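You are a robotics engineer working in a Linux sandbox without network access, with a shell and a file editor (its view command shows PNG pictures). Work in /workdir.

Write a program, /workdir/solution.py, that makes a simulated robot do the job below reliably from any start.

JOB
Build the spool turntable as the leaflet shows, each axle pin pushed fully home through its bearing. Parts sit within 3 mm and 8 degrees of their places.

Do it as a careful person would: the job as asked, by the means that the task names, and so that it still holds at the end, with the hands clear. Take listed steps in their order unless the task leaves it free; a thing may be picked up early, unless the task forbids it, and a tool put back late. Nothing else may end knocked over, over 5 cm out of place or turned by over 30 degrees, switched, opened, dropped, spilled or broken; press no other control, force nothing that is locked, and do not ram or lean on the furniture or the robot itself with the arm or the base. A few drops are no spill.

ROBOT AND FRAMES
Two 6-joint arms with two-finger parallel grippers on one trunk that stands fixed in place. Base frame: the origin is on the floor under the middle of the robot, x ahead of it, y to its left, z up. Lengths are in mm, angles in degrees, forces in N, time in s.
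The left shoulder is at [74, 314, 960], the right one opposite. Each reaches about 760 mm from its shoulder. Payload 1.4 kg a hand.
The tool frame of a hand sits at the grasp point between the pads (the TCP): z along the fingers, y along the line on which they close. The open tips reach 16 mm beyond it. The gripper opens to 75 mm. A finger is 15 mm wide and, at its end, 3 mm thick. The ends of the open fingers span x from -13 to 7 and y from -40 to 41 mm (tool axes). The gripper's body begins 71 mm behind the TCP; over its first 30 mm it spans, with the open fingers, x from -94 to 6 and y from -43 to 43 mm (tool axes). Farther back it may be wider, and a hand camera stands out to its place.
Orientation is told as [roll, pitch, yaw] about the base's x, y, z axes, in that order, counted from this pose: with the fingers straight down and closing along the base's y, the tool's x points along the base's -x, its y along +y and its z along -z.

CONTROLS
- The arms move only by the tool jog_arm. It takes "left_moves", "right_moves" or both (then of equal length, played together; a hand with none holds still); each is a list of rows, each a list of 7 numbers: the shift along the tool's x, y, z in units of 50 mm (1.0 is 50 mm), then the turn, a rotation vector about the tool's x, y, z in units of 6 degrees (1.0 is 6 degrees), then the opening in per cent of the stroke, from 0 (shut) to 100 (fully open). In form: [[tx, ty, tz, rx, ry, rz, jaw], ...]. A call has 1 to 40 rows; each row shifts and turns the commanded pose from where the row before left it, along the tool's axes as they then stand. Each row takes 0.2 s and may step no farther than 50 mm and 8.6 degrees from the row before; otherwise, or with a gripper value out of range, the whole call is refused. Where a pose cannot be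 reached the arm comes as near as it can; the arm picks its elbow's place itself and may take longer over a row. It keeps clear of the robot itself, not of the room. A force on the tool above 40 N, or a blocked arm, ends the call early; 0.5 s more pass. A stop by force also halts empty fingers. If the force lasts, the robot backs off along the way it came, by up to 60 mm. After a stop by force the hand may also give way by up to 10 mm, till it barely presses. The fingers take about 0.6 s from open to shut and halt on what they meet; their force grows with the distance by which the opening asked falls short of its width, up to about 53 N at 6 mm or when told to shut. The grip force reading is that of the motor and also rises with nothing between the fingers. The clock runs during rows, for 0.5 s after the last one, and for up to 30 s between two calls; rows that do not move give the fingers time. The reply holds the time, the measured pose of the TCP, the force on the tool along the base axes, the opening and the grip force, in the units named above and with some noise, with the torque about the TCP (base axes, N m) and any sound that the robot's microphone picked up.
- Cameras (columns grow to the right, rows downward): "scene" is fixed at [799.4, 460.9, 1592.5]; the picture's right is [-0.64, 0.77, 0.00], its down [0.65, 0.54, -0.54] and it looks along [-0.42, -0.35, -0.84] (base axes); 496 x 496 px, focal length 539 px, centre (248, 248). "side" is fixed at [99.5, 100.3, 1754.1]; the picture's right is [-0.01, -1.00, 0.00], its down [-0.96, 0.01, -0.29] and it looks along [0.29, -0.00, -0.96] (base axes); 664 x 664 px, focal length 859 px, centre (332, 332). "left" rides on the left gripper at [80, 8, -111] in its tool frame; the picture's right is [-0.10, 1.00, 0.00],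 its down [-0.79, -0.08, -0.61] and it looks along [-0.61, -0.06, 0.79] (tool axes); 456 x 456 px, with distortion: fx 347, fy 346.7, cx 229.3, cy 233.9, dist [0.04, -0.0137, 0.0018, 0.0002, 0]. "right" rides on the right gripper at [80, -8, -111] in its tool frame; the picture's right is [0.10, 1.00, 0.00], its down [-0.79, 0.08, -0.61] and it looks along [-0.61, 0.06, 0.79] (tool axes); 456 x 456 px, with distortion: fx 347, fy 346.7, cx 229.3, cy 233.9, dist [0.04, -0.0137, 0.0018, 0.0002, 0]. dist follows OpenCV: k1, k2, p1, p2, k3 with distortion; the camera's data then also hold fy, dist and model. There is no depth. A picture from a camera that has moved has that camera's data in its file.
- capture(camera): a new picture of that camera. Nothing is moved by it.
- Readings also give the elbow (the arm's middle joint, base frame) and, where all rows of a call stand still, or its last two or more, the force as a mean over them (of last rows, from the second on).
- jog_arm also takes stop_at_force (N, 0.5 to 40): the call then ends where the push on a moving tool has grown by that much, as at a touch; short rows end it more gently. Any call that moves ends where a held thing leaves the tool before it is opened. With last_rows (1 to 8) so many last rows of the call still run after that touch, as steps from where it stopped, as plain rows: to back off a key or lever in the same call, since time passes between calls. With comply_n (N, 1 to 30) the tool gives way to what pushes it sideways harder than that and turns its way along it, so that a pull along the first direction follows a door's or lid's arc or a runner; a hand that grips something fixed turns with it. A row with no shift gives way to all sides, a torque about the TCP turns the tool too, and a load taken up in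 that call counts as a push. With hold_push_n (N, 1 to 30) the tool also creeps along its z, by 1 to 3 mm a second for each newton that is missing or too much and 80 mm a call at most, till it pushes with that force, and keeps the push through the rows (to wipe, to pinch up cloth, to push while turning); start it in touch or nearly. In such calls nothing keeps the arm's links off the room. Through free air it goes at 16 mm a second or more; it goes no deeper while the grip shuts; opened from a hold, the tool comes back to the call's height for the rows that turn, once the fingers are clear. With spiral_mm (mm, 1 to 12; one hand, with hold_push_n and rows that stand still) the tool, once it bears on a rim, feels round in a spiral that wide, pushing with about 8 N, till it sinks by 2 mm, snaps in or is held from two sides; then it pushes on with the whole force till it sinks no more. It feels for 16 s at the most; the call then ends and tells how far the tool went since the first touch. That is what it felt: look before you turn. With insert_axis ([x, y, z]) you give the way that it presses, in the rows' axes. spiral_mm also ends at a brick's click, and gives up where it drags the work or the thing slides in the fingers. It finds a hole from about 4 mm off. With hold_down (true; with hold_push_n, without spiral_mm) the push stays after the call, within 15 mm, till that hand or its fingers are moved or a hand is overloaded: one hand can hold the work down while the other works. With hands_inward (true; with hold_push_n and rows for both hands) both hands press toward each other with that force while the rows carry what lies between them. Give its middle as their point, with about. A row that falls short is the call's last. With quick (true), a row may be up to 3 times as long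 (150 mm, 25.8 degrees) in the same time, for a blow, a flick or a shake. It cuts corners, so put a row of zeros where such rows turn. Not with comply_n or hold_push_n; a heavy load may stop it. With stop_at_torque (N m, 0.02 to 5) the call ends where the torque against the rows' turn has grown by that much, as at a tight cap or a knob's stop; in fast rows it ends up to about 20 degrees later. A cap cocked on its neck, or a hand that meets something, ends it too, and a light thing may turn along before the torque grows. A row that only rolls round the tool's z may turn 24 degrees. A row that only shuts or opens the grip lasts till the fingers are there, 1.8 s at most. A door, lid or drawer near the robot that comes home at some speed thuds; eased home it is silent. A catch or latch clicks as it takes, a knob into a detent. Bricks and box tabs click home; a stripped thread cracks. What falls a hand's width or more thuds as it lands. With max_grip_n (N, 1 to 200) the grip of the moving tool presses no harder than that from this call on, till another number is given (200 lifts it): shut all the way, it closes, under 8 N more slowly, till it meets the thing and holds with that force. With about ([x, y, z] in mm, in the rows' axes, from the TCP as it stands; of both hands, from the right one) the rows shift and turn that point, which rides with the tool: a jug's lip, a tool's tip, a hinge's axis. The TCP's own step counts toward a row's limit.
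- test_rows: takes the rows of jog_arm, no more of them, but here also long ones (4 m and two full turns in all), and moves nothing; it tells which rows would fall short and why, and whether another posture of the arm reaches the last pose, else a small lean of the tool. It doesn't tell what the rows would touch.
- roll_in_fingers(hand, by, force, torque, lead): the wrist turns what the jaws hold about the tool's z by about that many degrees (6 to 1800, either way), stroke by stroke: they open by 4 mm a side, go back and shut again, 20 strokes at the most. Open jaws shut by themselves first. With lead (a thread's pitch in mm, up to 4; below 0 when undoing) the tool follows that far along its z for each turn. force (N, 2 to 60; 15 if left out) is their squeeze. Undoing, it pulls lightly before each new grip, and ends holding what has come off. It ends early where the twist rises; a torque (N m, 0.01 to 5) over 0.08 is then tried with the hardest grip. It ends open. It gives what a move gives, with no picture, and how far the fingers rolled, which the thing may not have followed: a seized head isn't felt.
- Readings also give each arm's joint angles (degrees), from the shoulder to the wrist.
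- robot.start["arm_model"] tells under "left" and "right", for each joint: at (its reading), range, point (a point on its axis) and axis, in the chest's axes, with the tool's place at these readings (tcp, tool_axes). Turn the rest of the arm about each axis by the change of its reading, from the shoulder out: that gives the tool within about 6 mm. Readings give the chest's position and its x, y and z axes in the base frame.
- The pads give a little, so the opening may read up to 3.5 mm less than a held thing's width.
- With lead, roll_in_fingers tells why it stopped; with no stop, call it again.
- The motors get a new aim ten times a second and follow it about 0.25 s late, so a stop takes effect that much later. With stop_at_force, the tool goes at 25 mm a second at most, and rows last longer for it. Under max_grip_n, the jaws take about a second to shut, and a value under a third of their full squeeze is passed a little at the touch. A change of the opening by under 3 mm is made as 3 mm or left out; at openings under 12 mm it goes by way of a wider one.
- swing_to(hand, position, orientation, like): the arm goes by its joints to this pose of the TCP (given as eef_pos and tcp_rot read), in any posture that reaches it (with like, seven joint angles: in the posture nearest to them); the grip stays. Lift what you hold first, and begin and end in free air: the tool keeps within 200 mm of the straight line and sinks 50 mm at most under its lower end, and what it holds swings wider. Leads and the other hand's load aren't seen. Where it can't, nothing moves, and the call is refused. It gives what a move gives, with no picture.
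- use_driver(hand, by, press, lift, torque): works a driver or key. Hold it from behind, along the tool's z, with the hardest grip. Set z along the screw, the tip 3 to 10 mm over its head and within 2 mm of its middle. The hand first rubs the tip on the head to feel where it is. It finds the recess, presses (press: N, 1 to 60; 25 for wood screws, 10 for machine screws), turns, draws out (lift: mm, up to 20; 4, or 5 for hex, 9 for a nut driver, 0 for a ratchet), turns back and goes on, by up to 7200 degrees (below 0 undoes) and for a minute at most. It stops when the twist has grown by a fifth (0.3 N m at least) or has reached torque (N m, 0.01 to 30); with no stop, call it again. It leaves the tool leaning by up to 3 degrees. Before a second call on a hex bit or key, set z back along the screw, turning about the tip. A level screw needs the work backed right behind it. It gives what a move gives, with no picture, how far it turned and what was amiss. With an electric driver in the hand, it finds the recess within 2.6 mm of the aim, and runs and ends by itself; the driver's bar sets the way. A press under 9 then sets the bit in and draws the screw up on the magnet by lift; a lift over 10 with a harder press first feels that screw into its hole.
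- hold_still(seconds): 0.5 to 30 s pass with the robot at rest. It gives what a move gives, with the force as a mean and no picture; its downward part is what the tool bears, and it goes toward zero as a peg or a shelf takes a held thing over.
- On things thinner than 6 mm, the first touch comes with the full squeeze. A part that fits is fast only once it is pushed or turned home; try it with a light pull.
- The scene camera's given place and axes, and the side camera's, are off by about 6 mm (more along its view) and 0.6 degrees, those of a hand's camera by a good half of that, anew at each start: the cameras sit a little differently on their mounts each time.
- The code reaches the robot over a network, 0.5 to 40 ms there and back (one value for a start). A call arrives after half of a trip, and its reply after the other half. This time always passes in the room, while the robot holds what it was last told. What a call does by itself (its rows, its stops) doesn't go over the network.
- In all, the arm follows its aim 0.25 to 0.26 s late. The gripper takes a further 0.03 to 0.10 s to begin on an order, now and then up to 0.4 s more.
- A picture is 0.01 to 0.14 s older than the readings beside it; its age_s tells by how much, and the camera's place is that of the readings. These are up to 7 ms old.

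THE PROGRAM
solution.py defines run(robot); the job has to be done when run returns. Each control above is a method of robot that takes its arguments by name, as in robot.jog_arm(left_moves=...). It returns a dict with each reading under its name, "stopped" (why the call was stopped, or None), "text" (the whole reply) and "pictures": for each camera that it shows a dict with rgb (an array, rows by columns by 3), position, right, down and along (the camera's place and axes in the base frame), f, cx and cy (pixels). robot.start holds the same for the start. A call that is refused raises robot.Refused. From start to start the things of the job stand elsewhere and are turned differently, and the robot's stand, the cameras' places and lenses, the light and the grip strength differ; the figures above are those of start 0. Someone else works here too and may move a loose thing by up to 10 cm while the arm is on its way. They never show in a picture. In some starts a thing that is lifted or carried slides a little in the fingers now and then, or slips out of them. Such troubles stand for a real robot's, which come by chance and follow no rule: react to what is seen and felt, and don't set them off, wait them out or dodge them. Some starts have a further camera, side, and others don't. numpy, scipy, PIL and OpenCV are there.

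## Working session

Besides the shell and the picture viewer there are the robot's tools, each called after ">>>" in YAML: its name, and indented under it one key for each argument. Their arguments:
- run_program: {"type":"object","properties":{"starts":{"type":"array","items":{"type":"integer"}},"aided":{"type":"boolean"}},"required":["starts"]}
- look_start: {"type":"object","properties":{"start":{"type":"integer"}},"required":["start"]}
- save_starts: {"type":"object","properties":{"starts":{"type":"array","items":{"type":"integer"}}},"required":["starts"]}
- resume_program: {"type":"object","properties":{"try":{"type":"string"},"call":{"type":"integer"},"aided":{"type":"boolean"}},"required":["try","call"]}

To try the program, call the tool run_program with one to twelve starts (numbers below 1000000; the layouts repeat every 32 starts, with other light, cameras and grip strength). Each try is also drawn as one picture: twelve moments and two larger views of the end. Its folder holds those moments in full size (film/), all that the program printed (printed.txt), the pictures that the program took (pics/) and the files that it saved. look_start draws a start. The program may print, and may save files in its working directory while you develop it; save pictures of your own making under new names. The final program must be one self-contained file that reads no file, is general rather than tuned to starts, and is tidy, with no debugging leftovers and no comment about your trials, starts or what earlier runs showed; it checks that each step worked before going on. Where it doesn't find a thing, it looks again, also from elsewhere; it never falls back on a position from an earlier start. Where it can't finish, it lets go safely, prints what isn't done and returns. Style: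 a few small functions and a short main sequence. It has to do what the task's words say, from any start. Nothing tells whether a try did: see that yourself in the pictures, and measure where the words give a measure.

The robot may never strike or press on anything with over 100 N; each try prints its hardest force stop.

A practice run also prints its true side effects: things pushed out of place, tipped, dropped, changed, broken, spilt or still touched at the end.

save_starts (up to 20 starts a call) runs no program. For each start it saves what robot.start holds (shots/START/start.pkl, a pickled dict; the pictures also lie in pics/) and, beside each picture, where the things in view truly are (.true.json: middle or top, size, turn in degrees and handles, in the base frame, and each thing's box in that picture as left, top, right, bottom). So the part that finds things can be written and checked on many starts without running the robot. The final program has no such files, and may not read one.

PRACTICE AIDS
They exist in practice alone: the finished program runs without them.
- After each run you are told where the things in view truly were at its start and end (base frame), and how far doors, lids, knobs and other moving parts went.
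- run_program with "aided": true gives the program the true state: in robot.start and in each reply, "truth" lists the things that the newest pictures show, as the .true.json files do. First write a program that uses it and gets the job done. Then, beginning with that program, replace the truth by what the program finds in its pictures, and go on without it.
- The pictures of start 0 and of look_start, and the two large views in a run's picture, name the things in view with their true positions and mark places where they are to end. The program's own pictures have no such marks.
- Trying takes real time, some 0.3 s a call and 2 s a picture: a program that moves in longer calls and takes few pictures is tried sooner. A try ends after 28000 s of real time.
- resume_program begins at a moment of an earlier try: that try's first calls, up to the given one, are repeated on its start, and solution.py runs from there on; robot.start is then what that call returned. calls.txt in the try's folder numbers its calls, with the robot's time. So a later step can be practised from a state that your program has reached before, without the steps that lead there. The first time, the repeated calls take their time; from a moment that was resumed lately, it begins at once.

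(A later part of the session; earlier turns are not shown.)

```bash
cd /workdir; cat src/c_vision.py
```

```text
# ---------------------------------------------------------------- pictures

COLOURS = {"teal": (160, 200, 0.17), "orange": (10, 32, 0.16), "wood": (30, 75, 0.11),
           "yellow": (36, 66, 0.24), "red": (-25, 12, 0.2)}    # hue from, hue to, least saturation
WIDE = (7, 5, 4, 3, 2, 1.5)                                   # how far (pixels) each round of a wide fit seeks an edge


def sample(image, pixels):
    pixels = pixels.astype(np.float32)
    return cv2.remap(image, pixels[..., 0], pixels[..., 1], cv2.INTER_LINEAR)


def white_point(image):
    """The commonest pale tint, which is that of the grey table."""
    value = image.max(2)
    pale = np.vstack([image[(value > 50) & (value < 240) & (image.min(2) > 0.6 * value)][::9], np.ones(3)])
    tints = pale / pale.mean(1, keepdims=True)
    kinds, counts = np.unique((40 * tints).round(), axis=0, return_counts=True)
    return np.median(tints[norm(tints - kinds[counts.argmax()] / 40, axis=1) < 0.05], axis=0).astype(np.float32)


class View:
    """A hand camera's picture, with the camera's pose in the frame in which poses are wanted."""

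    def __init__(self, picture, pose):
        self.pose = pose
        self.lens = np.array([[picture["f"], 0, picture["cx"]], [0, picture["fy"], picture["cy"]], [0, 0, 1]])
        self.distortion = np.array(picture["dist"], float)
        self.image = cv2.GaussianBlur(picture["rgb"].astype(np.float32), (0, 0), 0.6)
        self.free = np.ones(self.image.shape[:2], np.float32)
        smooth = cv2.GaussianBlur(self.image, (0, 0), 0.8)
        self.hue, self.saturation, value = cv2.split(cv2.cvtColor(smooth / white_point(smooth), cv2.COLOR_RGB2HSV))
        self.dark = value < 0.2 * np.percentile(value, 95)

    def mask(self, colour):
        if colour == "dark":
            return self.dark.astype(np.float32)
        low, high, least = COLOURS[colour]
        return (((self.hue - low) % 360 < high - low) & (self.saturation > least) & ~self.dark).astype(np.float32)

    def share(self, colour, pose, points):
        """The share of these points that show the colour."""
        return float(sample(self.mask(colour), self.project(pose, points)[None]).mean())

    def project(self, pose, points):
        x, y, z = apply(inv(self.pose) @ pose, points).T
        x, y = x / np.maximum(z, 1), y / np.maximum(z, 1)
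        k1, k2, p1, p2, k3 = self.distortion
        r2 = np.minimum(x * x + y * y, 1.5)
        gain = 1 + r2 * (k1 + r2 * (k2 + r2 * k3)) + 2 * (p1 * y + p2 * x)
        return np.c_[x * gain + p2 * r2, y * gain + p1 * r2] * self.lens.diagonal()[:2] + self.lens[:2, 2]

    def hide(self, hulls, pose):
        """Leaves out of all fits what these bodies cover."""
        for hull in hulls:
            outline = cv2.convexHull(self.project(pose, hull).clip(-2000, 2000).round().astype(np.int32))
            cv2.fillConvexPoly(self.free, outline, 0)
            cv2.polylines(self.free, [outline], True, 0, 3)

    def edges(self, shape, pose, reach, image, outline):
        """Model points, the picture edges nearest to them, the edges' normals and their weights."""
        index = shape.visible(apply(inv(pose), self.pose[:3, 3]), outline)
        index = index[sample(self.free, self.project(pose, shape.points)[None])[0, index] > 0.99]
        if len(index) < 12:
            return None
        points, pixels = shape.points[index], self.project(pose, shape.points[index])
        along = self.project(pose, points + 0.1 * shape.tangents[index]) - pixels
        normals = along[:, ::-1] * (1, -1) / (norm(along, axis=1, keepdims=True) + 1e-9)
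        offsets = np.arange(-reach - 1.5, reach + 1.6, 0.5)
        lines = pixels[:, None] + normals[:, None] * offsets[:, None]
        profiles, free = sample(image, lines).reshape(*lines.shape[:2], -1), sample(self.free, lines) > 0.99
        slope = norm(profiles[:, 2:] - profiles[:, :-2], axis=2) * (free[:, 2:] & free[:, :-2])
        a, b, c, offsets = slope[:, :-2], slope[:, 1:-1], slope[:, 2:], offsets[2:-2]
        peaks = b * ((b >= a) & (b > c) & (a > 0) & (c > 0)) * np.exp(-1.5 * (offsets / reach) ** 2)
        best = np.arange(len(index)), peaks.argmax(1)
        a, b, c = a[best], b[best], c[best]
        weights = np.clip((b - 3) / 12, 0, 1) * (peaks[best] > 0)
        offset = (offsets[best[1]] + 0.25 * (a - c) / np.minimum(a - 2 * b + c, -1e-6)) * (weights > 0)
        return points, pixels + normals * offset[:, None], normals, weights

    def fit(self, shape, guess, spread, reaches=(5, 4, 3, 2, 1.5), outline=False):
        """Draws the shape onto the picture's edges; gives its pose and the share of its edges that match."""
        image = 100 * cv2.GaussianBlur(self.mask(shape.colour), (0, 0), 1) if outline else self.image
        pose, prior = guess, np.diag(1 / np.square(spread))
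        for reach in reaches:
            found = self.edges(shape, pose, reach, image, outline)
            if found is None:
                return pose, 0.0
            points, targets, normals, weights = found
            for _ in range(4):
                misses = ((targets - self.project(pose, points)) * normals).sum(1)
                trust = 0.3 * weights / (1 + (misses / (0.3 * reach)) ** 2) / max(1, reach / 2) ** 2
                seen = inv(self.pose) @ pose
                spots = apply(seen, points)
                shifts = np.c_[normals, -(normals * spots[:, :2]).sum(1) / spots[:, 2]] @ seen[:3, :3]
                shifts *= self.lens[0, 0] / spots[:, 2:]
                slopes = np.c_[shifts, np.radians(np.cross(points, shifts))]
                pull = slopes.T @ (trust * misses) - prior @ untwist(inv(guess) @ pose)
                pose = pose @ twist(np.linalg.solve(slopes.T @ (slopes * trust[:, None]) + prior, pull))
        return pose, float(np.mean(weights * (abs(misses) < 0.8)) * min(1, len(points) / (3 * shape.radius)))

    def search(self, shape, guess, reach, turns=(0,)):
        """Slides the shape's silhouette over the plane of the guess to where it covers its colour best."""
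        cell, eye = shape.radius / 45, apply(inv(guess), self.pose[:3, 3])
        half, size = 75, 75 + int(reach / cell)
        grid = (np.indices((2 * size + 1,) * 2).T - size) * cell
        pixels = self.project(guess, np.c_[grid.reshape(-1, 2), np.zeros(grid.size // 2)]).reshape(grid.shape)
        colour, free = sample(self.mask(shape.colour) * self.free, pixels), sample(self.free * ~self.dark, pixels)
        best = -np.inf, guess
        for turn in turns:
            inside = np.zeros((2 * half + 1,) * 2, np.float32)
            for hull in shape.hulls:
                rays = apply(at(yaw=turn), hull) - eye
                shadow = (eye[:2] - rays[:, :2] * eye[2] / rays[:, 2:]) / cell + half
                cv2.fillConvexPoly(inside, cv2.convexHull(shadow.clip(-999, 999).round().astype(np.int32)), 1)
            around = cv2.dilate(inside, np.ones((13, 13))) - inside
            score = (cv2.matchTemplate(colour, 2 * inside - around, cv2.TM_CCORR)
                     - cv2.matchTemplate(free, inside, cv2.TM_CCORR)) / inside.sum()
            _, top, _, place = cv2.minMaxLoc(score)
            if top > best[0]:
                best = top, guess @ at(*(np.array(place) - size + half) * cell, 0, turn)
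        return best


def best_of(fits):
    return max(fits, key=lambda fit: fit[1], default=(None, 0))


def track(view, shape, guess, reach=40):
    """The pose of a large part that lies within `reach` mm of the guess, and how well it fits."""
    turn = 5 if shape.symmetry > 1 else 0.01

    def best(starts):
        return best_of(view.fit(loaded(shape), pose, (10, 10, 5, 1.5, 1.5, turn), WIDE) for pose in starts)

    roughs = [view.search(shape, raised(guess, rise), reach)[1] for rise in (0, -7, 7, -14, 14)]
    roughs = [view.fit(shape, pose, (10, 10, 4, 1.5, 1.5, turn), (14, 10, 7, 5, 3), outline=True)[0] for pose in roughs]
    pose, quality = best([guess, *roughs])
    for _ in range(3):
        ray = 0.05 * (pose - view.pose)[:3, 3]
        others = [at(yaw=-6), at(yaw=6)] if shape is BASE else [at(3), at(-3), at(0, 4), at(0, -4)]
        other, merit = best([at(*ray) @ pose, at(*-ray) @ pose] + [pose @ other for other in others])
        if merit < quality + 0.02:
            break
        pose, quality = other, merit
    return pose, quality


def load_seen(view, shape, pose):
    """How well each small part fits the picture at its place on this holder."""
    return [view.fit(seat.shape, pose @ seat.pose, (1, 1, 1, 1, 1, 1), (2, 1.5))[1]
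            for seat in STOCK if seat.holder is shape]


def discover(view, shape):
    """The pose of a large part that stands anywhere in plain view, however turned, or None."""
    holder, ray = shape in (STAND, BOARD), view.pose[:3, :3] @ (0, -0.3, 1)
    table = at(*view.pose[:3, 3] + ray * (TABLE - view.pose[2, 3]) / ray[2])
    score, pose = view.search(shape, table, 400, range(0, 180, 6) if holder else (0,))
    if score < 0.55:
        return None
    pose = view.fit(shape, view.search(shape, pose, 20)[1], (8, 8, 10, 2, 2, 5), (8, 6, 4, 3), outline=True)[0]
    fits = [view.fit(shape, pose @ at(yaw=turn), (4, 4, 6, 2, 2, 2), (3, 2, 1.5))
            for turn in range(0, shape.symmetry, 180 if holder else 5)]
    merits = [quality + sum(load_seen(view, shape, turned)) / 3 for turned, quality in fits]
    pose, quality = view.fit(shape, fits[np.argmax(merits)][0], (10, 10, 10, 3, 3, 5))
    if quality < 0.52 or view.search(shape, pose, 3)[0] < (0.85 if shape is PLATTER else 0.68):
        return None
    if holder:
        return pose if np.ptp(merits) > 0.1 and max(load_seen(view, shape, pose)) > 0.6 else None
    return pose if pose[0, 3] < 690 else None    # farther off stands the leaflet with its drawings


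def table_edge(view, shape, pose):
    """How far toward the robot the table is seen to go on from a part that stands on it."""
    xs = apply(pose, shape.points)[:, 0].min() - np.arange(10, 200, 2)
    pixels = view.project(at(0, *pose[1:3, 3]), box(xs, range(-150, 151, 10), (0,)))
    shades = sample(view.image.max(2), pixels.reshape(len(xs), -1, 2))
    return np.median(xs[(abs(shades / np.median(shades[0]) - 1) > 0.3).argmax(0)])


def seen_in(view, seat, base):
    """How far the part in this seat of the base stands out of it, or None if it is not there."""
    home, pin = base @ seat.pose, seat.part is PIN
    starts = [twist([-gap, 0, 0, roll, 0, 0]) for gap in range(0, 18, 2) for roll in (-22, 0, 22)] if pin else [at()]
    spread = (2, 0.5, 0.5, 10, 1, 1) if pin else (1.5, 1.5, 1.5, 2, 2, 2)
    pose, quality = best_of(view.fit(seat.shape, home @ start, spread, (3, 2, 1.5)) for start in starts)
    shift = (inv(home) @ pose)[:3, 3]
    if pin:
        return -shift[0] if quality > 0.45 and colour_shown(view, PIN, pose) > 0.6 else None
    empty = seat.part is WHEEL and view.share("teal", home, box((-4, 0, 4), (-1, 1), (7,))) > 0.5
    return norm(shift) if quality > 0.52 and norm(shift) < 3 and not empty else None


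def colour_shown(view, part, pose):
    """The share of a pin's head, or of a bearing's seal, that shows its colour."""
    if part is PIN:
        return view.share("yellow", pose, box(*[(-3, 0, 3)] * 3))
    return max(view.share("red", pose @ face, lathe([(7.7, 0)])) for face, _ in part.rings[::3])


def fit_loose(view, part, guess):
    """The pose of a loose small part, and a merit made up of its edges and its colour."""
    pose, quality = view.fit(part, guess, (5, 5, 5, 3, 3, 6), WIDE)
    return pose, 0.7 * quality + 0.3 * colour_shown(view, part, pose), part


def follow(view, part, guess, inertia=0.015):
    """The pose of a loose small part within some 15 mm of the guess, and its merit. Each mm aside costs `inertia`."""
    pose = guess
    for step in (8, 3):
        starts = [frame(guess[:3, :3], pose[:3, 3] + view.pose[:3, :2] @ shift)
                  for shift in product((-step, 0, step), repeat=2)]
        pose, merit, _ = max((fit_loose(view, part, start) for start in starts),
                             key=lambda fit: fit[1] - inertia * norm((fit[0] - guess)[:3, 3] @ view.pose[:3, :2]))
    return pose, merit


def loose_parts(view, part, table):
    """Fits a small part, in each way in which it can rest, to each blot of its colour."""
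    mask = (view.mask(part.colour) * view.free).astype(np.uint8)
    if part is PIN:
        mask = cv2.erode(mask * (view.saturation > 0.42), np.ones((4, 4)))    # leaves out most of the wood
        rests = [(PIN, at(yaw=yaw) @ at(-6)) for yaw in range(0, 360, 30)]
        rests += [(PIN, at(yaw=yaw) @ pitched(-90)) for yaw in (0, 30, 60)]
    else:
        rests = [(BEARING, at(z=-3)), *((WHEEL, at(yaw=yaw) @ at(0, 3)) for yaw in range(0, 360, 15))]
    _, _, sizes, centres = cv2.connectedComponentsWithStats(cv2.dilate(mask, np.ones((13, 13))))
    for centre in centres[(sizes[:, 4] > 220) & (sizes[:, 4] < 6000)]:
        ray = view.pose[:3, :3] @ (*cv2.undistortPoints(centre, view.lens, view.distortion).ravel(), 1)
        place = at(*view.pose[:3, 3] + ray * (table + 10 - view.pose[2, 3]) / min(ray[2], -0.05))
        fits = sorted((fit_loose(view, shape, place @ rest) for shape, rest in rests), key=lambda fit: fit[1])
        yield best_of((*follow(view, shape, pose, 0), shape) for pose, _, shape in fits[-3:])


def camera_mount(picture, tool, width):
    """The camera's pose in the tool, from where its own fingers stand in the picture."""
    axes = Rotation.from_matrix(np.c_[picture["right"], picture["down"], picture["along"]]).as_matrix()
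    view = View(picture, inv(tool) @ frame(axes, picture["position"]))
    view.free[300:] = 0
    fingers, spread = finger_shape(round(width)), (4, 4, 4, 0.15, 0.15, 0.15)
    view.mask = lambda colour: np.log(view.image.max(2) + 10)
    fits = [view.fit(fingers, at(*start), spread, (9, 7, 5, 3, 2, 1.5), outline=True)
            for start in product((-5, 0, 5), (-4, 0, 4), (0,))]
    return inv(best_of(fits)[0]) @ view.pose
```

```bash
cd /workdir; cat src/d_arm.py src/e_hands.py
```

```text
# ---------------------------------------------------------------- arms

JOINTS = [0, 1, 3, 4, 5, 6]
FRICTION = np.array([0.4, 1.4, 0.85, 0.7, 0.55, 0.5])    # how far each joint trails its command
SCATTER = np.array([0.25, 0.14, 0.16, 0.16, 0.11, 0.11])  # how exactly each joint can be set
STEADY_ELBOW = 52                                         # a straighter arm is slow to come to rest
TRUNK_FRONT, TRUNK_TOP = 200, 882                         # the camera has to stay before the trunk or above it


class Arm:
    """One arm: its kinematics, and moves that make up for the friction in its joints."""

    reply = None    # the newest readings, of both arms

    def __init__(self, robot, side):
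        model, chest = robot.start["arm_model"][side], robot.start["chest position"]
        self.robot, self.side, Arm.reply = robot, side, robot.start
        self.zero, self.limits = np.array(model["at"])[JOINTS], np.array(model["range"])[JOINTS]
        self.pivots, self.axes = np.array(model["point"])[JOINTS] + chest, np.array(model["axis"])[JOINTS]
        self.axes /= norm(self.axes, axis=1, keepdims=True)
        axes = Rotation.from_matrix(np.transpose(model["tool_axes"])).as_matrix()
        self.tool = frame(axes, np.add(model["tcp"], chest))
        self.tilt = np.eye(3)    # how the tool is truly tilted from where it is read
        self.aim, self.jaw = self.joints, 100.0
        self.bias, self.band = np.zeros(6), FRICTION.copy()

    @property
    def pose(self):
        turn = Rotation.from_euler("xyz", self.reply[self.side + "_tcp_rot"], degrees=True).as_matrix()
        return frame(self.tilt @ turn, self.reply[self.side + "_eef_pos"]) @ pitched(180)

    @property
    def joints(self):
        return self.solve(self.pose, np.array(self.reply[self.side + "_joint angles"])[JOINTS])[0]

    @property
    def width(self):
        return self.reply[self.side + "_gripper_width"]

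    def facing(self, place):
        """The heading from the shoulder to a place."""
        return direction(np.subtract(place[:2], self.pivots[0, :2]))

    def distance(self, place):
        return norm(np.subtract(place[:2], self.pivots[0, :2]))

    def forward(self, joints):
        """The tool pose at these joint angles, and its Jacobian in the tool's axes."""
        pose, axes, pivots = np.eye(4), [], []
        for axis, pivot, angle in zip(self.axes, self.pivots, np.radians(joints - self.zero)):
            axes.append(pose[:3, :3] @ axis)
            pivots.append(apply(pose, pivot))
            turn = cv2.Rodrigues(axis * angle)[0]
            pose = pose @ frame(turn, pivot - turn @ pivot)
        pose = pose @ self.tool
        shifts = np.radians(np.cross(axes, pose[:3, 3] - pivots))
        return pose, np.c_[shifts @ pose[:3, :3], axes @ pose[:3, :3]].T

    def as_read(self, pose):
        return frame(self.tilt.T @ pose[:3, :3], pose[:3, 3])

    def solve(self, goal, joints, margin=0.0):
        """The joint angles that come nearest to the goal, and whether they reach it."""
        low, high = self.limits[:, 0] + margin, self.limits[:, 1] - margin
        high[2] -= 2 * margin
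        for _ in range(40):
            pose, jacobian = self.forward(joints)
            error = untwist(inv(pose) @ self.as_read(goal))
            if norm(error) < 0.005:
                return joints, True
            step = np.linalg.solve(jacobian.T @ jacobian + 0.01 * np.eye(6), jacobian.T @ error)
            joints = np.clip(joints + step / max(1, abs(step).max() / 20), low, high)
        return joints, False

    def ease(self, *goals):
        """How well the arm reaches all these poses: 0 not at all, 1 with the elbow well bent."""
        bend = STEADY_ELBOW
        for goal in goals:
            joints, reached = self.solve(goal, np.array([-self.facing(goal[:3, 3]), 30, 100, 30, 90, 0]), 5)
            camera = apply(self.as_read(goal), CAMERA)
            if not reached or (camera[0] < TRUNK_FRONT and camera[2] < TRUNK_TOP):
                return 0
            bend = min(bend, joints[2])
        return bend / STEADY_ELBOW

    def send(self, aims, **options):
        """Commands these joint angles in turn, a row each where the step allows it."""
        rows = []
        for aim in aims:
            step = untwist(inv(self.forward(self.aim)[0]) @ self.forward(aim)[0])
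            count = int(max(norm(step[:3]) / 48, norm(step[3:]) / 8.4)) + 1
            turn = twist(step / count)[:3, :3]
            for i in range(count):
                shift = step[:3] / count @ np.linalg.matrix_power(turn, i)
                rows.append([float(v) for v in (*shift / 50, *step[3:] / count / 6, self.jaw)])
            self.aim = aim
        for i in range(0, len(rows), 40):
            Arm.reply = self.robot.jog_arm(**{self.side + "_moves": rows[i:i + 40]}, **options)
            if self.reply["stopped"] or "out of reach" in self.reply["text"]:
                self.aim = self.joints
                raise Trouble(self.reply["stopped"] or f"the {self.side} arm fell short")

    def drive(self, path, learn=(0, 0)):
        """Follows a path of joint angles, leading each moving joint by its friction."""
        steps = np.diff(path, axis=0)
        leads = np.sign(steps) * (np.ptp(path, axis=0) > 0.05) * self.band
        rest = 9 if path[:, 2].min() < STEADY_ELBOW - 8 else 1
        aims = [path[0] + 0.8 * leads[0], *(path[1:] + leads), *[path[-1] + leads[-1]] * 3, *[path[-1]] * rest]
        self.send(aims + self.bias)
        short = np.clip(path[-1] - self.joints, -1.5, 1.5) * (leads[-1] != 0)
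        self.bias = np.clip(self.bias + learn[0] * short, -2.5, 2.5)
        self.band = np.clip(self.band + learn[1] * short * np.sign(leads[-1]), 0.5 * FRICTION, 1.6 * FRICTION)

    def move(self, *goals, pace=30.0, touching=False):
        """Goes through the goals in straight lines, about `pace` mm a row, and eases into each."""
        path, start = [self.joints], self.pose
        for goal in goals:
            step = untwist(inv(start) @ goal)
            count = int(max(norm(step[:3]), 5 * norm(step[3:])) / pace) + 3
            for share in np.sin(np.linspace(-0.3, 0.5, count + 1)[1:] * np.pi):
                joints, reached = self.solve(start @ twist(step * (share + 0.809) / 1.809), path[-1], 2.5)
                path.append(joints)
            if not reached:
                raise Trouble(f"the {self.side} hand cannot reach {goal[:3, 3].round()}")
            start = goal
        self.drive(np.array(path), (0, 0) if touching else (0.7, 0.05))

    def nudge(self, goal, point, tolerance):
        """Brings `point` (a pose in the tool) to where `goal` puts it, with as few joints as will do."""
        for _ in range(6):
            joints = self.joints
            there = self.forward(joints)[0] @ point
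            error = untwist(inv(there) @ self.as_read(goal) @ point) / tolerance
            if abs(error).max() < 1:
                return
            effect = np.transpose([untwist(inv(there) @ self.forward(joints + unit)[0] @ point) / tolerance
                                   for unit in np.eye(6)])
            plans = []
            for used in np.array(list(product((0, 1), repeat=6))[1:]):
                step = np.linalg.lstsq(effect * used, error, rcond=None)[0] * used
                plans.append((norm(effect @ step - error) ** 2 + norm(effect * used * SCATTER) ** 2, step))
            step = min(plans, key=lambda plan: plan[0])[1]
            self.drive(joints + np.outer([0, 0.5, 0.85, 1], step), (0.35, 0.25))

    def grip(self, width, force=200):
        """Sets the opening (mm) and returns the width at which the fingers halt."""
        self.jaw = min(100.0, width / 0.75)
        self.send([self.aim] * (7 if width == 0 else 3), max_grip_n=force)
        return self.width


# ---------------------------------------------------------------- seeing hands

TIP = np.array([4, 0, 14.5])    # the end of the fingers, in the tool's axes
LIFT = 60                       # how far over its work a hand travels
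LEANS = (15, 20, 25, 30, 35, 40, 44)
PARKS = {"left": ((270, 380, 960), 0, 5), "right": ((270, -380, 960), 0, 5)}
VANTAGES = {"left": [((320, 220, 1000), 0, 10), ((350, 40, 1000), -20, 15), ((440, 180, 980), 0, 18),
                     ((250, 200, 1000), -10, 0), ((400, 330, 990), 0, 12), ((430, -40, 980), -20, 30)],
            "right": [((340, -190, 1000), 8, 10), ((390, -60, 990), 15, 18), ((270, -150, 1000), 10, 0),
                      ((420, -300, 990), 0, 14), ((300, -40, 1000), 25, 8)]}


def pinch(ahead, up, lean, heading=0):
    """The tool pose that has the ends of the fingers so far ahead of the origin and above it."""
    return at(yaw=heading) @ hand((ahead, 0, up), 0, lean) @ at(*-TIP)


class Hand(Arm):
    """An arm with its camera. Its readings are off by some degrees, so it keeps its own map of the parts."""

    def __init__(self, robot, side):
        super().__init__(robot, side)
        self.mount = self.held = self.taken = self.origin = self.edge = None
        self.known, self.missing = {}, {*HOLDERS, PLATTER}
        self.focus = np.eye(4)     # the pose in the tool that is steered: the held part, or the thing to be gripped
        self.bridge = np.eye(4)    # from the other hand's map to this one's

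    def look(self):
        picture = self.robot.capture(camera=self.side)["pictures"][self.side]
        if self.mount is None:
            self.mount = camera_mount(picture, self.as_read(self.pose), self.width)
        view = View(picture, self.pose @ self.mount)
        view.free[365:] = 0
        view.hide(finger_shape(round(self.width)).hulls, self.pose)
        if self.held:
            self.check_held(view)
        return view

    def check_held(self, view):
        """Follows the held part as it sits, or slides, between the fingers."""
        if self.width < 3:
            raise Trouble(f"the {self.held.name} has slipped out")
        spread = (1, 0.01, 1, 0.01, 3, 0.01)
        pose, quality = view.fit(self.held, self.pose @ self.taken, spread)
        if self.pose[2, 3] > TABLE + 75:
            down = -self.pose[2, :3] * (1, 0, 1)
            slides = [at(*down * drop) @ self.taken @ pitched(turn)
                      for drop, turn in product(range(-6, 10, 3), (-14, 0, 14))]
            slid, merit = best_of(view.fit(self.held, self.pose @ slide, spread) for slide in slides)
            if merit > max(0.5, quality + 0.17):
                pose, self.taken = slid, inv(self.pose) @ slid
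        self.focus = inv(self.pose) @ pose
        view.hide(self.held.hulls, pose)

    def level(self, view, pose):
        """Sets the map upright by a part that stands on the table, and gives that part's pose anew."""
        if pose[2, 2] < 0.982:    # the part itself leans
            return pose
        turn = twist([0, 0, 0, *np.degrees(np.cross(pose[:3, 2], (0, 0, 1)))])
        righting = at(*self.pose[:3, 3]) @ turn @ at(*-self.pose[:3, 3])
        self.tilt, view.pose = turn[:3, :3] @ self.tilt, righting @ view.pose
        return righting @ pose

    def locate(self, shape):
        """Finds in a new picture a part that is about where it was last seen."""
        view = self.look()
        pose, quality = (follow if shape in SMALL else track)(view, shape, self.known[shape])
        if quality < (0.3 if shape in SMALL else 0.4):
            self.missing.add(shape)
            raise Trouble(f"the {shape.name} is not where it was")
        standing = shape in HOLDERS or (shape is PLATTER and pose[2, 3] < TABLE + 18 and pose[2, 2] > 0.99)
        self.known[shape] = self.level(view, pose) if standing else pose
        return view

    def survey(self, *shapes):
        """Looks over the table, from one place after another, till none of these large parts is missing."""
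        for vantage in VANTAGES[self.side] * 2:
            wanted = [shape for shape in shapes if shape in self.missing]
            if not wanted:
                return
            self.travel(hand(*vantage))
            view = self.look()
            for shape in wanted:
                pose = discover(view, shape)
                if pose is not None:
                    self.note(shape, self.level(view, pose))
                    if shape is BOARD:
                        self.edge = table_edge(view, shape, self.known[shape])
        raise Trouble(f"the {wanted[0].name} is not to be seen")

    def note(self, shape, pose):
        """Enters a part in the map; the base keeps the order of its forks."""
        if shape is BASE and shape in self.known:
            pose = pose @ at(yaw=120 * round(direction((inv(pose) @ self.known[BASE])[:3, 0]) / 120))
        self.known[shape] = pose
        self.missing.discard(shape)

    def link(self, other):
        """Ties the two maps together at the base, which both hands have just seen."""
        turn = direction((inv(self.known[BASE]) @ other.known[BASE])[:3, 0])
        self.bridge = self.known[BASE] @ at(yaw=120 * round(turn / 120)) @ inv(other.known[BASE])
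        other.bridge = inv(self.bridge)

    def adopt(self, other, shape):
        self.known[shape] = self.bridge @ other.known[shape]
        self.missing.discard(shape)

    def rise(self):
        height = min(LIFT, TABLE + 100 - self.pose[2, 3])
        if height > 25:
            self.move(raised(self.pose, height), pace=15)

    def travel(self, goal):
        """Goes over the parts to a goal; a wide turn of the wrist is taken by way of its middle."""
        self.rise()
        turns = [wrap(direction(end[:3, 1]) - 90 - self.facing(end[:3, 3])) for end in (self.pose, goal)]
        middle = (self.pose + goal)[:3, 3] / 2
        between = [hand(middle, self.facing(middle), 15)] if np.ptp(turns) > 165 else []
        self.move(*between, goal, pace=25 if self.held else 40)

    def park(self):
        self.travel(hand(*PARKS[self.side]))

    def choose(self, options, tools):
        """The first of the options whose tool poses the arm reaches best, also from above."""
        best = 0, None
        for option in options:
            ease = self.ease(*(raised(tool, height) for tool in tools(option) for height in (LIFT, 0)))
            best = max(best, (ease, option), key=lambda pair: pair[0])
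            if ease == 1:
                break
        if not best[0]:
            raise Trouble(f"the {self.side} hand cannot reach its work")
        return best[1]

    def room(self, tool, width):
        """How far the hand, in this pose and with this opening, stays from the large parts and their loads."""
        body, gaps = hand_shape(round(width)), []
        for shape in (*HOLDERS, PLATTER):
            pose, load = inv(tool) @ self.known[shape], loaded(shape)
            gaps += [body.distance(apply(pose, load.points)), load.distance(apply(inv(pose), body.points))]
        return min(gaps)

    def goal(self, shape, site):
        """The tool pose that puts the focus at a site of a part."""
        return self.known[shape] @ site @ inv(self.focus)

    def miss(self, shape, site):
        """Where the focus stands in the axes of that site."""
        return untwist(inv(self.known[shape] @ site) @ self.pose @ self.focus)

    def come_over(self, shape, site):
        """Travels to above a site of a part, and looks at the part from there."""
        for _ in range(3):
            goal = self.goal(shape, site)
            self.travel(raised(goal, LIFT))
            view = self.locate(shape)
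            if norm((self.goal(shape, site) - goal)[:3, 3]) < 30:
                return view
        raise Trouble(f"the {shape.name} does not stay in its place")

    def steer(self, shape, site, tolerance, above=8):
        """Moves till the picture shows the focus at the site, within a tolerance in the site's axes."""
        self.move(raised(self.goal(shape, site), above), pace=12)
        self.locate(shape)
        first = self.known[shape]
        for patience in (1, 1, 1, 1, 1.3, 1.3, 1.6, 1.6, 2, 2):
            miss = self.miss(shape, site)
            if (abs(miss) < patience * np.array(tolerance)).all():
                return
            if norm(miss[:3]) > 25 or norm((self.known[shape] - first)[:3, 3]) > 8:
                break
            if norm(miss[:3]) > 4:
                self.move(self.goal(shape, site), pace=4)
            self.nudge(self.goal(shape, site), self.focus, 0.75 * np.array(tolerance))
            self.locate(shape)
        raise Trouble(f"the {self.side} hand did not get into line with the {shape.name}")

    def approach(self, shape, site, grips, opening, tolerance):
        """Brings the open fingers to a site, in the first of the grips that suits the arm."""
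        self.focus = inv(self.choose(grips, lambda grip: [self.known[shape] @ site @ grip]))
        self.grip(opening)
        self.come_over(shape, site)
        self.steer(shape, site, tolerance)

    def check_grip(self, least, most):
        """Opens the fingers again unless what they have met is of this width."""
        if not least < self.width < most:
            self.grip(min(75, most + 15))
            raise Trouble(f"the {self.side} hand missed its grip")

    def hold(self, part, pose):
        """Notes that the part, seen at this pose, now sits squarely between the fingers."""
        seen = inv(self.pose) @ pose
        across = seen[:3, abs(seen[1, :3]).argmax()]
        square = twist([0, 0, 0, *np.degrees(np.cross(across, (0, np.sign(across[1]), 0)))])
        self.held, self.origin = part, self.pose
        self.focus = self.taken = frame((square @ seen)[:3, :3], seen[:3, 3] * (1, 0, 1))

    def let_go(self, opening):
        self.grip(opening)
        self.held = None

    def collect(self):
        """Feels whether the held part is still there, and rises from the work."""
        if self.held and self.grip(0) < 3:
            self.held = None
        self.rise()

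    def retire(self):
        """Sets down what the hand still holds where it came from, and gets out of the way."""
        with suppress(Trouble):
            self.collect()
            if self.held:
                self.travel(raised(self.origin, LIFT))
                self.move(raised(self.origin, 3), pace=8, touching=True)
        with suppress(Trouble):
            if self.held:
                self.let_go(self.width + 20)
            self.park()
```

```bash
cd /workdir; cat src/f_steps.py src/g_main.py
```

```text
# ---------------------------------------------------------------- the base

def facing_site(arm, shape, site=np.eye(4)):
    """A site of a large part, turned so that its x points away from the arm's shoulder."""
    pose = arm.known[shape] @ site
    return site @ at(yaw=arm.facing(pose[:3, 3]) - direction(pose[:3, 0]))


def find_parts(left, right):
    """Looks for the large parts whose places are not known."""
    unlinked = BASE not in right.known
    if PLATTER in right.missing:
        left.park()
        right.survey(PLATTER, *[BASE] * unlinked)
    if left.missing & {*HOLDERS}:
        right.park()
        left.survey(*HOLDERS)
    if unlinked:
        right.link(left)


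def work_spot(left, right):
    """A place for the base, near its own, that suits both arms and is clear of the table's edge and the other parts."""
    base = left.known[BASE][:3, 3]
    left.adopt(right, PLATTER)
    others = np.vstack([apply(left.known[shape], shape.points) for shape in (STAND, BOARD, PLATTER)])
    front = max(left.edge + 110, TRUNK_FRONT + 195)

    def cost(spot):
        room = norm(others[:, :2] - spot[:2], axis=1).min()
        far_left, far_right = left.distance(spot), right.distance(apply(right.bridge, spot))
        return (0.2 * norm(spot - base) + 10 * max(0, 105 - room) + 5 * max(0, front - spot[0])
                + max(0, far_left - 470) + max(0, far_right - 520) + max(0, 400 - far_left))

    return min((base + (x, y, 0) for x, y in product(range(-160, 161, 10), repeat=2)), key=cost)


def shift_base(arm, shift, turn):
    """Lifts the base a little by its cone, and sets it down shifted and turned."""
    site = facing_site(arm, BASE) @ at(yaw=-turn / 2)
    grips = [pinch(lean / 5 - 7, 24.5 - lean / 10, lean, aside) for lean in LEANS[:5] for aside in (0, -15, 15)]
    ends = arm.known[BASE] @ site, at(*shift) @ arm.known[BASE] @ at(yaw=turn) @ site
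    arm.approach(BASE, site, [arm.choose(grips, lambda grip: [end @ grip for end in ends])], 34, (2, 2, 2, 2, 2, 5))
    arm.grip(0, 25)
    arm.check_grip(4, 20)
    start, in_hand = arm.known[BASE], inv(arm.pose) @ arm.known[BASE]
    way = [at(*np.multiply(shift, share)) @ start @ at(0, 0, height, turn * share) @ inv(in_hand)
           for share, height in ((0, 14), (0.33, 14), (0.67, 14), (1, 14), (1, 1))]
    try:
        arm.move(*way, pace=14)
    finally:
        arm.known[BASE] = arm.pose @ in_hand
        arm.grip(34)
    arm.rise()
    arm.locate(BASE)


def fork_turn(left, seat):
    """The turn of the base that makes the fork with this seat face the left shoulder."""
    base = left.known[BASE]
    return wrap(left.facing(base[:3, 3]) + 180 - direction(base[:3, :3] @ seat.pose[:3, 3]))


def next_seat(left, seats):
    return min((seat for seat in seats if not seat.filled), key=lambda seat: abs(fork_turn(left, seat)))


def set_base(left, right, seat=None):
    """Sets the base where both hands can work on it, with one of its forks, or this seat's, toward the left arm."""
    for _ in range(3):
        base, spot = left.known[BASE][:3, 3], work_spot(left, right)
        turn = fork_turn(left, seat or PIN_SEATS[0]) + left.facing(spot) - left.facing(base)
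        turn = wrap(turn, 360 if seat else 120)
        if norm(spot - base) < 25 and abs(turn) < 15:
            return
        arm, other = sorted((left, right), key=lambda arm: max(arm.distance(base), 500) + 70 * bool(arm.held))
        if arm.held:
            lay_down(arm, arm.held)
        other.park()
        right.adopt(left, BASE)
        shift_base(arm, spot - base, np.clip(turn, -130, 130))
        other.adopt(arm, BASE)
        right.park()
    raise Trouble("the base does not stay where it is set down")


# ---------------------------------------------------------------- small parts that have fallen

def table_height(left):
    return np.median([left.known[shape][2, 3] for shape in HOLDERS])


def face(left, place, aside=0):
    """Sets the camera where it has a near view of a place."""
    tools = [hand(place, left.facing(place) + aside, lean) @ at(z=-115) for lean in (30, 20, 40, 10, 0)]
    left.travel(left.choose(tools, lambda tool: [tool]))


def strays(left, part, place, aside, least):
    """The pose, merit and shape of all that looks like a loose part of this kind near a place, the best first."""
    try:
        face(left, place, aside)
    except Trouble:
        return []
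    view = left.look()
    for shape in HOLDERS:
        if norm(left.known[shape][:3, 3] - place) < 200:
            pose, quality = track(view, shape, left.known[shape])
            if quality > 0.55:
                left.known[shape] = left.level(view, pose)
    view.hide(STAND.hulls[1:], left.known[STAND])
    for seat in SEATS:
        view.hide(seat.part.hulls if seat.filled else [], left.known[seat.holder] @ seat.pose)
    fits = sorted(loose_parts(view, part, table_height(left)), key=lambda fit: -fit[1])
    return [fit for fit in fits if fit[1] > least and 0 < fit[0][0, 3] - left.edge < 390]    # beyond is the leaflet


def find_stray(left, part, start):
    """Looks over the table, from a start outward, till a fallen part is seen well; gives the shape of its rest."""
    grid = box(left.edge + np.array([70, 180, 290]), range(-170, 500, 160), (TABLE,))
    places = sorted([start, *grid], key=lambda place: norm(place - start))
    for aside, place in product((0, -50, 50), places):
        for (glimpse, *_), turn in product(strays(left, part, place, aside, 0.58)[:2], (0, -50, 50)):
            for pose, merit, shape in strays(left, part, glimpse[:3, 3], turn, 0.62):
                if norm((pose - glimpse)[:3, 3]) < (45 if merit > 0.7 else 12):
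                    left.known[shape] = pose
                    return shape
    raise Trouble(f"the {part.name} that fell is not to be seen")


def lay_down(left, part):
    """Sets the held part down on free table, as nearly as may be the way round in which it is wanted."""
    def fitness(tool):
        pose = tool @ left.focus
        if part is PIN:
            return pose[0, 0]
        flat = abs((pose @ left.held.rings[0][0])[2, 2])
        return 2 - flat if part is WHEEL and flat < 0.22 else flat

    def resting(spot, aside, lean):
        tool = hand(spot, left.facing(spot) + aside, lean) @ at(*-left.focus[:3, 3])
        return raised(tool, spot[2] - apply(tool @ left.focus, left.held.points)[:, 2].min())

    def space(spot):
        return min(loaded(shape).distance(apply(inv(left.known[shape]), [spot])) for shape in (*HOLDERS, PLATTER))

    ys = [left.known[shape][1, 3] for shape in (*HOLDERS, PLATTER)]
    spots = box(np.arange(max(left.edge + 60, TRUNK_FRONT + 160), left.edge + 260, 25),
                np.arange(min(ys), max(ys) + 60, 25), (table_height(left),))
    spots = sorted(spots, key=lambda spot: abs(left.distance(spot) - 400) / 8 - min(space(spot), 70))
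    tools = [resting(*choice) for choice in product(spots[:30], (0, -55, 55, -110, 110), (-36, -10, 3, 15, 30))]
    tools.sort(key=lambda tool: -round(20 * fitness(tool)))
    tool = next((tool for tool in tools if left.ease(tool, raised(tool, LIFT)) > 0.85
                 and left.room(raised(tool, 2), left.width + 8) > 6), left.origin)
    try:
        left.travel(raised(tool, LIFT))
        left.move(raised(tool, 10), pace=10)
        left.move(raised(tool, -2), pace=3, touching=True)
    finally:
        left.let_go(left.width + 9)
    left.rise()


def recount(left, part):
    """Makes sure that a part that is missing has not dropped into its seat."""
    face(left, left.known[BASE][:3, 3])
    view = left.locate(BASE)
    for seat in SEATS:
        if seat.holder is BASE and seat.part is part and not seat.filled:
            seat.filled = seen_in(view, seat, left.known[BASE]) is not None
            if seat.filled:
                raise Trouble(f"the {part.name} was in its seat after all")


def stray_grip(left, part, shape):
    """A grip for which a fallen part leaves room, its width, and whether the part can be fitted from it."""
    pose = left.known[shape]
    upright = inv(pose) @ at(*pose[:3, 3], direction(pose[:3, 1]) - 90)
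    headings = {BEARING: range(0, 360, 20), WHEEL: (90, -90, 0, 180), PIN: (0, 180)}[shape]
    proper = GRIPS[part] if shape is part and pose[2, 2] > 0.9 else []
    if part is BEARING:
        proper = [at(0, 0, 5, heading) @ grip for grip in proper for heading in headings]
    makeshift = [upright @ pinch(lean / 15 - 2, 0.8, lean, heading) for lean in (44, 30, 15, 0) for heading in headings]
    for margin, (index, grip) in product((2, 0, -4), enumerate(proper + makeshift)):
        tool, width = pose @ grip, np.ptp(apply(inv(grip), shape.hulls[0])[:, 1])
        if left.ease(tool, raised(tool, LIFT)) > 0.8 and left.room(raised(tool, 4), width + 10) > margin:
            return grip, width, index < len(proper)
    raise Trouble(f"the {part.name} that fell cannot be reached")


def recover(left, part):
    """Picks up a part that has fallen. One that lies the wrong way round is first laid down anew."""
    start = np.r_[left.pose[:2, 3], TABLE]
    left.grip(75)
    recount(left, part)
    shape = find_stray(left, part, start)
    grip, width, proper = stray_grip(left, part, shape)
    left.approach(shape, at(), [grip], width + 10, (1.5, 1.5, 1.2, 3, 3, 4))
    left.grip(0)
    left.check_grip(width - 4, width + 1.5)
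    left.hold(shape, left.known[shape])
    left.rise()
    if not proper:
        lay_down(left, part)
        raise Trouble(f"the {part.name} lay the wrong way round")


# ---------------------------------------------------------------- the small parts

WIDTHS = {WHEEL: 7, PIN: 14, BEARING: 22}
GRIPS = {WHEEL: [pinch(-4, 2, lean, heading) for lean in LEANS for heading in (0, 180)],
         PIN: [pinch(np.clip(lean / 4.5 - 8.7, -9, -2), -0.5, lean) for lean in (30, 35, 39, *range(25, -20, -5))],
         BEARING: [pinch(lean / 15 - 3, -4.5, lean) for lean in LEANS]}


def fetch(left, part):
    """Takes a part of this kind: one that is missing from all seats, or else the next from its holder."""
    stock = [seat for seat in STOCK if seat.part is part]
    if sum(seat.filled for seat in SEATS if seat.part is part) < len(stock):
        return recover(left, part)
    seat = next(seat for seat in stock if seat.filled)
    site, width = facing_site(left, STAND, seat.pose) if part is BEARING else seat.pose, WIDTHS[part]
    left.approach(seat.holder, site, GRIPS[part], width + 18, (1.5, 1.5, 1.5, 1.5, 2.5, 2))
    seat.filled = left.grip(0) > 3
    left.check_grip(width - 4, width + 1.5)
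    left.hold(part, left.known[seat.holder] @ site)
    seat.filled = False
    left.rise()


def check_seat(left, seat):
    """Looks whether the part is in its seat, and gives how far it stands out."""
    seat.filled = True
    gap = seen_in(left.locate(BASE), seat, left.known[BASE])
    seat.filled = gap is not None
    if not seat.filled:
        raise Trouble(f"the {seat.part.name} is not in its seat")
    return gap


def fit_wheel(left, right):
    """Lowers an upright bearing into a fork till the fingers are just over its walls, and lets it go."""
    set_base(left, right)
    if not left.held:
        fetch(left, WHEEL)
    seat = next_seat(left, WHEEL_SEATS)
    sites = [seat.pose @ hand((0, 0, 0), heading, lean) @ frame(left.focus[:3, :3], 0)
             for lean in LEANS for heading in (0, 180)]
    site = left.choose(sites, lambda site: [left.goal(BASE, site)])
    left.come_over(BASE, raised(site, 22))
    release = raised(site, 10.5 - apply(site @ inv(left.focus), TIP)[2] + site[2, 3])
    for above in (6, 10, 14):
        left.steer(BASE, raised(site, 22), (1.7, 0.6, 2.2, 1.5, 3, 1.5), above)
        left.move(left.goal(BASE, release), pace=2.5, touching=True)
        left.locate(BASE)
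        if norm(left.miss(BASE, release)[:3]) < 4:
            break
    else:
        raise Trouble("the upright bearing did not go into its fork")
    left.let_go(22)
    left.rise()
    check_seat(left, seat)


def fit_wheels(left, right):
    while not all(seat.filled for seat in WHEEL_SEATS):
        fit_wheel(left, right)


def squeeze_pin(left, seat, allowed):
    """Presses a pin that stands out too far, with one finger on its head and the other behind the fork."""
    grips = [pinch(-4, -2, lean, heading) for lean in LEANS for heading in (90, -90)]
    left.focus = inv(left.choose(grips, lambda grip: [left.known[BASE] @ seat.pose @ grip]))
    left.come_over(BASE, seat.pose @ at(10.5))
    gap = check_seat(left, seat)
    if gap > allowed:
        left.grip(49 + gap)
        left.steer(BASE, seat.pose @ at(10.5 - gap / 2), (2, 1.5, 1.2, 2, 2, 2))
        for force in (6, 200, 6):    # a sudden squeeze or release would jolt the base
            left.grip(0, force)
        left.grip(50, 6)
        left.rise()
    return gap > allowed


def fit_pin(left, right):
    """Slides a pin through a fork and its bearing."""
    seat = next_seat(left, PIN_SEATS)
    set_base(left, right, seat)
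    if not left.held:
        fetch(left, PIN)
    if left.focus[2, 0] < 0.38:    # held so steeply that the fingers would hide the fork
        lay_down(left, PIN)
        recover(left, PIN)
    left.come_over(BASE, seat.pose @ at(-30))
    left.move(left.goal(BASE, seat.pose @ at(-30, 0, 8)), pace=12)
    left.locate(BASE)
    left.steer(BASE, seat.pose @ at(-24), (1.5, 0.9, 0.8, 3, 1.5, 1.5), above=0)
    outside = left.pose @ left.focus @ at(-4) @ inv(left.focus)
    try:
        for depth in (-12, 1, 2):
            left.move(left.goal(BASE, seat.pose @ at(depth)), pace=2.5, touching=True)
            left.locate(BASE)
            if left.miss(BASE, seat.pose)[0] > -3:
                break
        if left.miss(BASE, seat.pose)[0] < -5:
            raise Trouble("the pin did not go in")
    except Trouble:
        left.move(outside, pace=4, touching=True)
        raise
    left.let_go(26)
    seat.filled = True
    left.rise()


def fit_pins(left, right):
    """Slides the pins in, then goes round the forks pressing them till a whole round finds every pin home."""
    while not all(seat.filled for seat in PIN_SEATS):
        fit_pin(left, right)
    set_base(left, right)
    for allowed in (0.6, 0.9, 1.2, 1.5, 1.5):
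        if not any([squeeze_pin(left, seat, allowed) for seat in PIN_SEATS]):
            return
    raise Trouble("a pin does not go home")


def line_of_sight(watcher):
    """The direction from a hand's camera to the centre post; along it, places are seen least well."""
    ray = (watcher.known[BASE] @ POST.pose - watcher.pose @ watcher.mount)[:3, 3]
    return ray / norm(ray)


def seated(watcher, error):
    sight = line_of_sight(watcher)
    return norm(np.cross(error[:3], sight)) < 2.2 and abs(error[:3] @ sight) < 6 and norm(error[3:]) < 4


def lower(arm, watcher, miss, rim):
    """Lowers the held part over something whose top is `rim` above its seat, mending its aim by `miss`."""
    def toward(error, height):
        here, error = arm.pose @ arm.focus, error - (*aside, height, 0, 0, 0)
        return frame(twist(-error)[:3, :3] @ here[:3, :3], here[:3, 3] - error[:3]) @ inv(arm.focus)

    tolerance = np.array([0.7, 0.7, 1.5, 1.2, 1.2, 20])
    for doubt in (0, 0, 1.3, -1.3, 2.6, -2.6):
        aside = doubt * line_of_sight(watcher)[:2]
        for height, pace in ((28, 10), (12, 6), (3, 3)):
            arm.move(toward(miss(), rim + height), pace=pace)
        error = miss()
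        for _ in range(3):
            if (abs(error - (*aside, rim + 3, 0, 0, 0)) < 1.4 * tolerance).all():
                break
            arm.nudge(toward(error, rim + 3), arm.focus, tolerance)
            error = miss()
        for _ in range(3):
            arm.move(toward(error, max(-2, min(error[2], rim) - 5)), pace=2, touching=True)
            error = miss()
            if seated(watcher, error):
                return
    raise Trouble(f"the {arm.held.name} does not go down into its seat")


def offset(part, seat):
    """The shift and the tilt of a round part from its seat."""
    return np.r_[(part - seat)[:3, 3], np.degrees(np.cross(seat[:3, 2], part[:3, 2]))]


def fit_bearing(left, right):
    """Slips the flat bearing over the centre post."""
    def miss():
        left.locate(BASE)
        return offset(left.pose @ left.focus, left.known[BASE] @ POST.pose)

    if POST.filled:
        return
    set_base(left, right)
    if not left.held:
        fetch(left, BEARING)
    sites = [facing_site(left, BASE, POST.pose) @ at(yaw=aside) for aside in (0, -20, 20)]
    left.come_over(BASE, left.choose(sites, lambda site: [left.goal(BASE, site)]))
    lower(left, left, miss, 9)
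    left.let_go(36)
    left.rise()
    check_seat(left, POST)


# ---------------------------------------------------------------- the platter

def take_platter(left, right):
    left.park()
    site = facing_site(right, PLATTER)
    ends = right.known[PLATTER] @ site, right.known[BASE] @ facing_site(right, BASE, at(z=28))
    grips = [pinch(lean / 10 - 5.5, 14, lean) for lean in LEANS]
    grip = right.choose(grips, lambda grip: [end @ grip for end in ends])
    right.approach(PLATTER, site, [grip], 75, (2, 2, 2, 1.5, 1.5, 8))
    right.grip(0)
    right.check_grip(44, 52)
    right.hold(PLATTER, right.known[PLATTER] @ site)
    right.rise()


def watch_base(left):
    """Sets the left camera where it sees the base under the platter."""
    site = left.known[BASE] @ facing_site(left, BASE)
    tools = [site @ at(yaw=aside) @ hand((-125, 0, 95), 0, lean) for lean in (40, 35) for aside in (0, -15, -30, -45)]
    left.grip(0, 10)
    left.travel(left.choose(tools, lambda tool: [tool]))
    left.locate(BASE)


def fit_platter(left, right):
    """The right hand sets the platter over the flat bearing, while the left one watches from the side."""
    def miss():
        if right.held:
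            left.known[PLATTER] = at(*(right.pose @ right.focus - right.known[PLATTER])[:3, 3]) @ left.known[PLATTER]
            right.known[PLATTER] = right.pose @ right.focus
        view = left.locate(PLATTER)
        view.hide(PLATTER.hulls, left.known[PLATTER])
        shaded = (left.known[PLATTER] - left.known[BASE])[2, 3] < 55
        spread = (2, 2, 0.01, 0.01, 0.01, 1) if shaded else (6, 6, 5, 1.5, 1.5, 2)
        left.known[BASE] = view.fit(loaded(BASE), left.known[BASE], spread, WIDE)[0]
        return offset(left.known[PLATTER], left.known[BASE] @ at(z=28))

    right.adopt(left, BASE)
    if not right.held:
        take_platter(left, right)
    watch_base(left)
    right.adopt(left, BASE)
    right.travel(raised(right.goal(BASE, facing_site(right, BASE, at(z=28))), 45))
    right.known[PLATTER] = right.pose @ right.focus
    left.adopt(right, PLATTER)
    lower(right, left, miss, 7)
    right.let_go(75)
    right.rise()
    if not seated(left, miss()):
        raise Trouble("the platter does not sit on its bearing")


# ---------------------------------------------------------------- the job

STEPS = {"the upright bearings": fit_wheels, "the axle pins": fit_pins,
         "the flat bearing": fit_bearing, "the platter": fit_platter}


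def attempt(step, left, right):
    """Does a step, and takes it up again with a fresh look where it goes wrong."""
    for _ in range(12):
        try:
            left.collect()
            right.collect()
            find_parts(left, right)
            step(left, right)
            return True
        except (Trouble, left.robot.Refused) as trouble:
            print(f"Trying again: {trouble}.")
    return False


def run(robot):
    left, right = Hand(robot, "left"), Hand(robot, "right")
    for done, step in enumerate(STEPS.values()):
        if not attempt(step, left, right):
            print("Not done:", ", ".join(list(STEPS)[done:]))
            break
    left.retire()
    right.retire()
```

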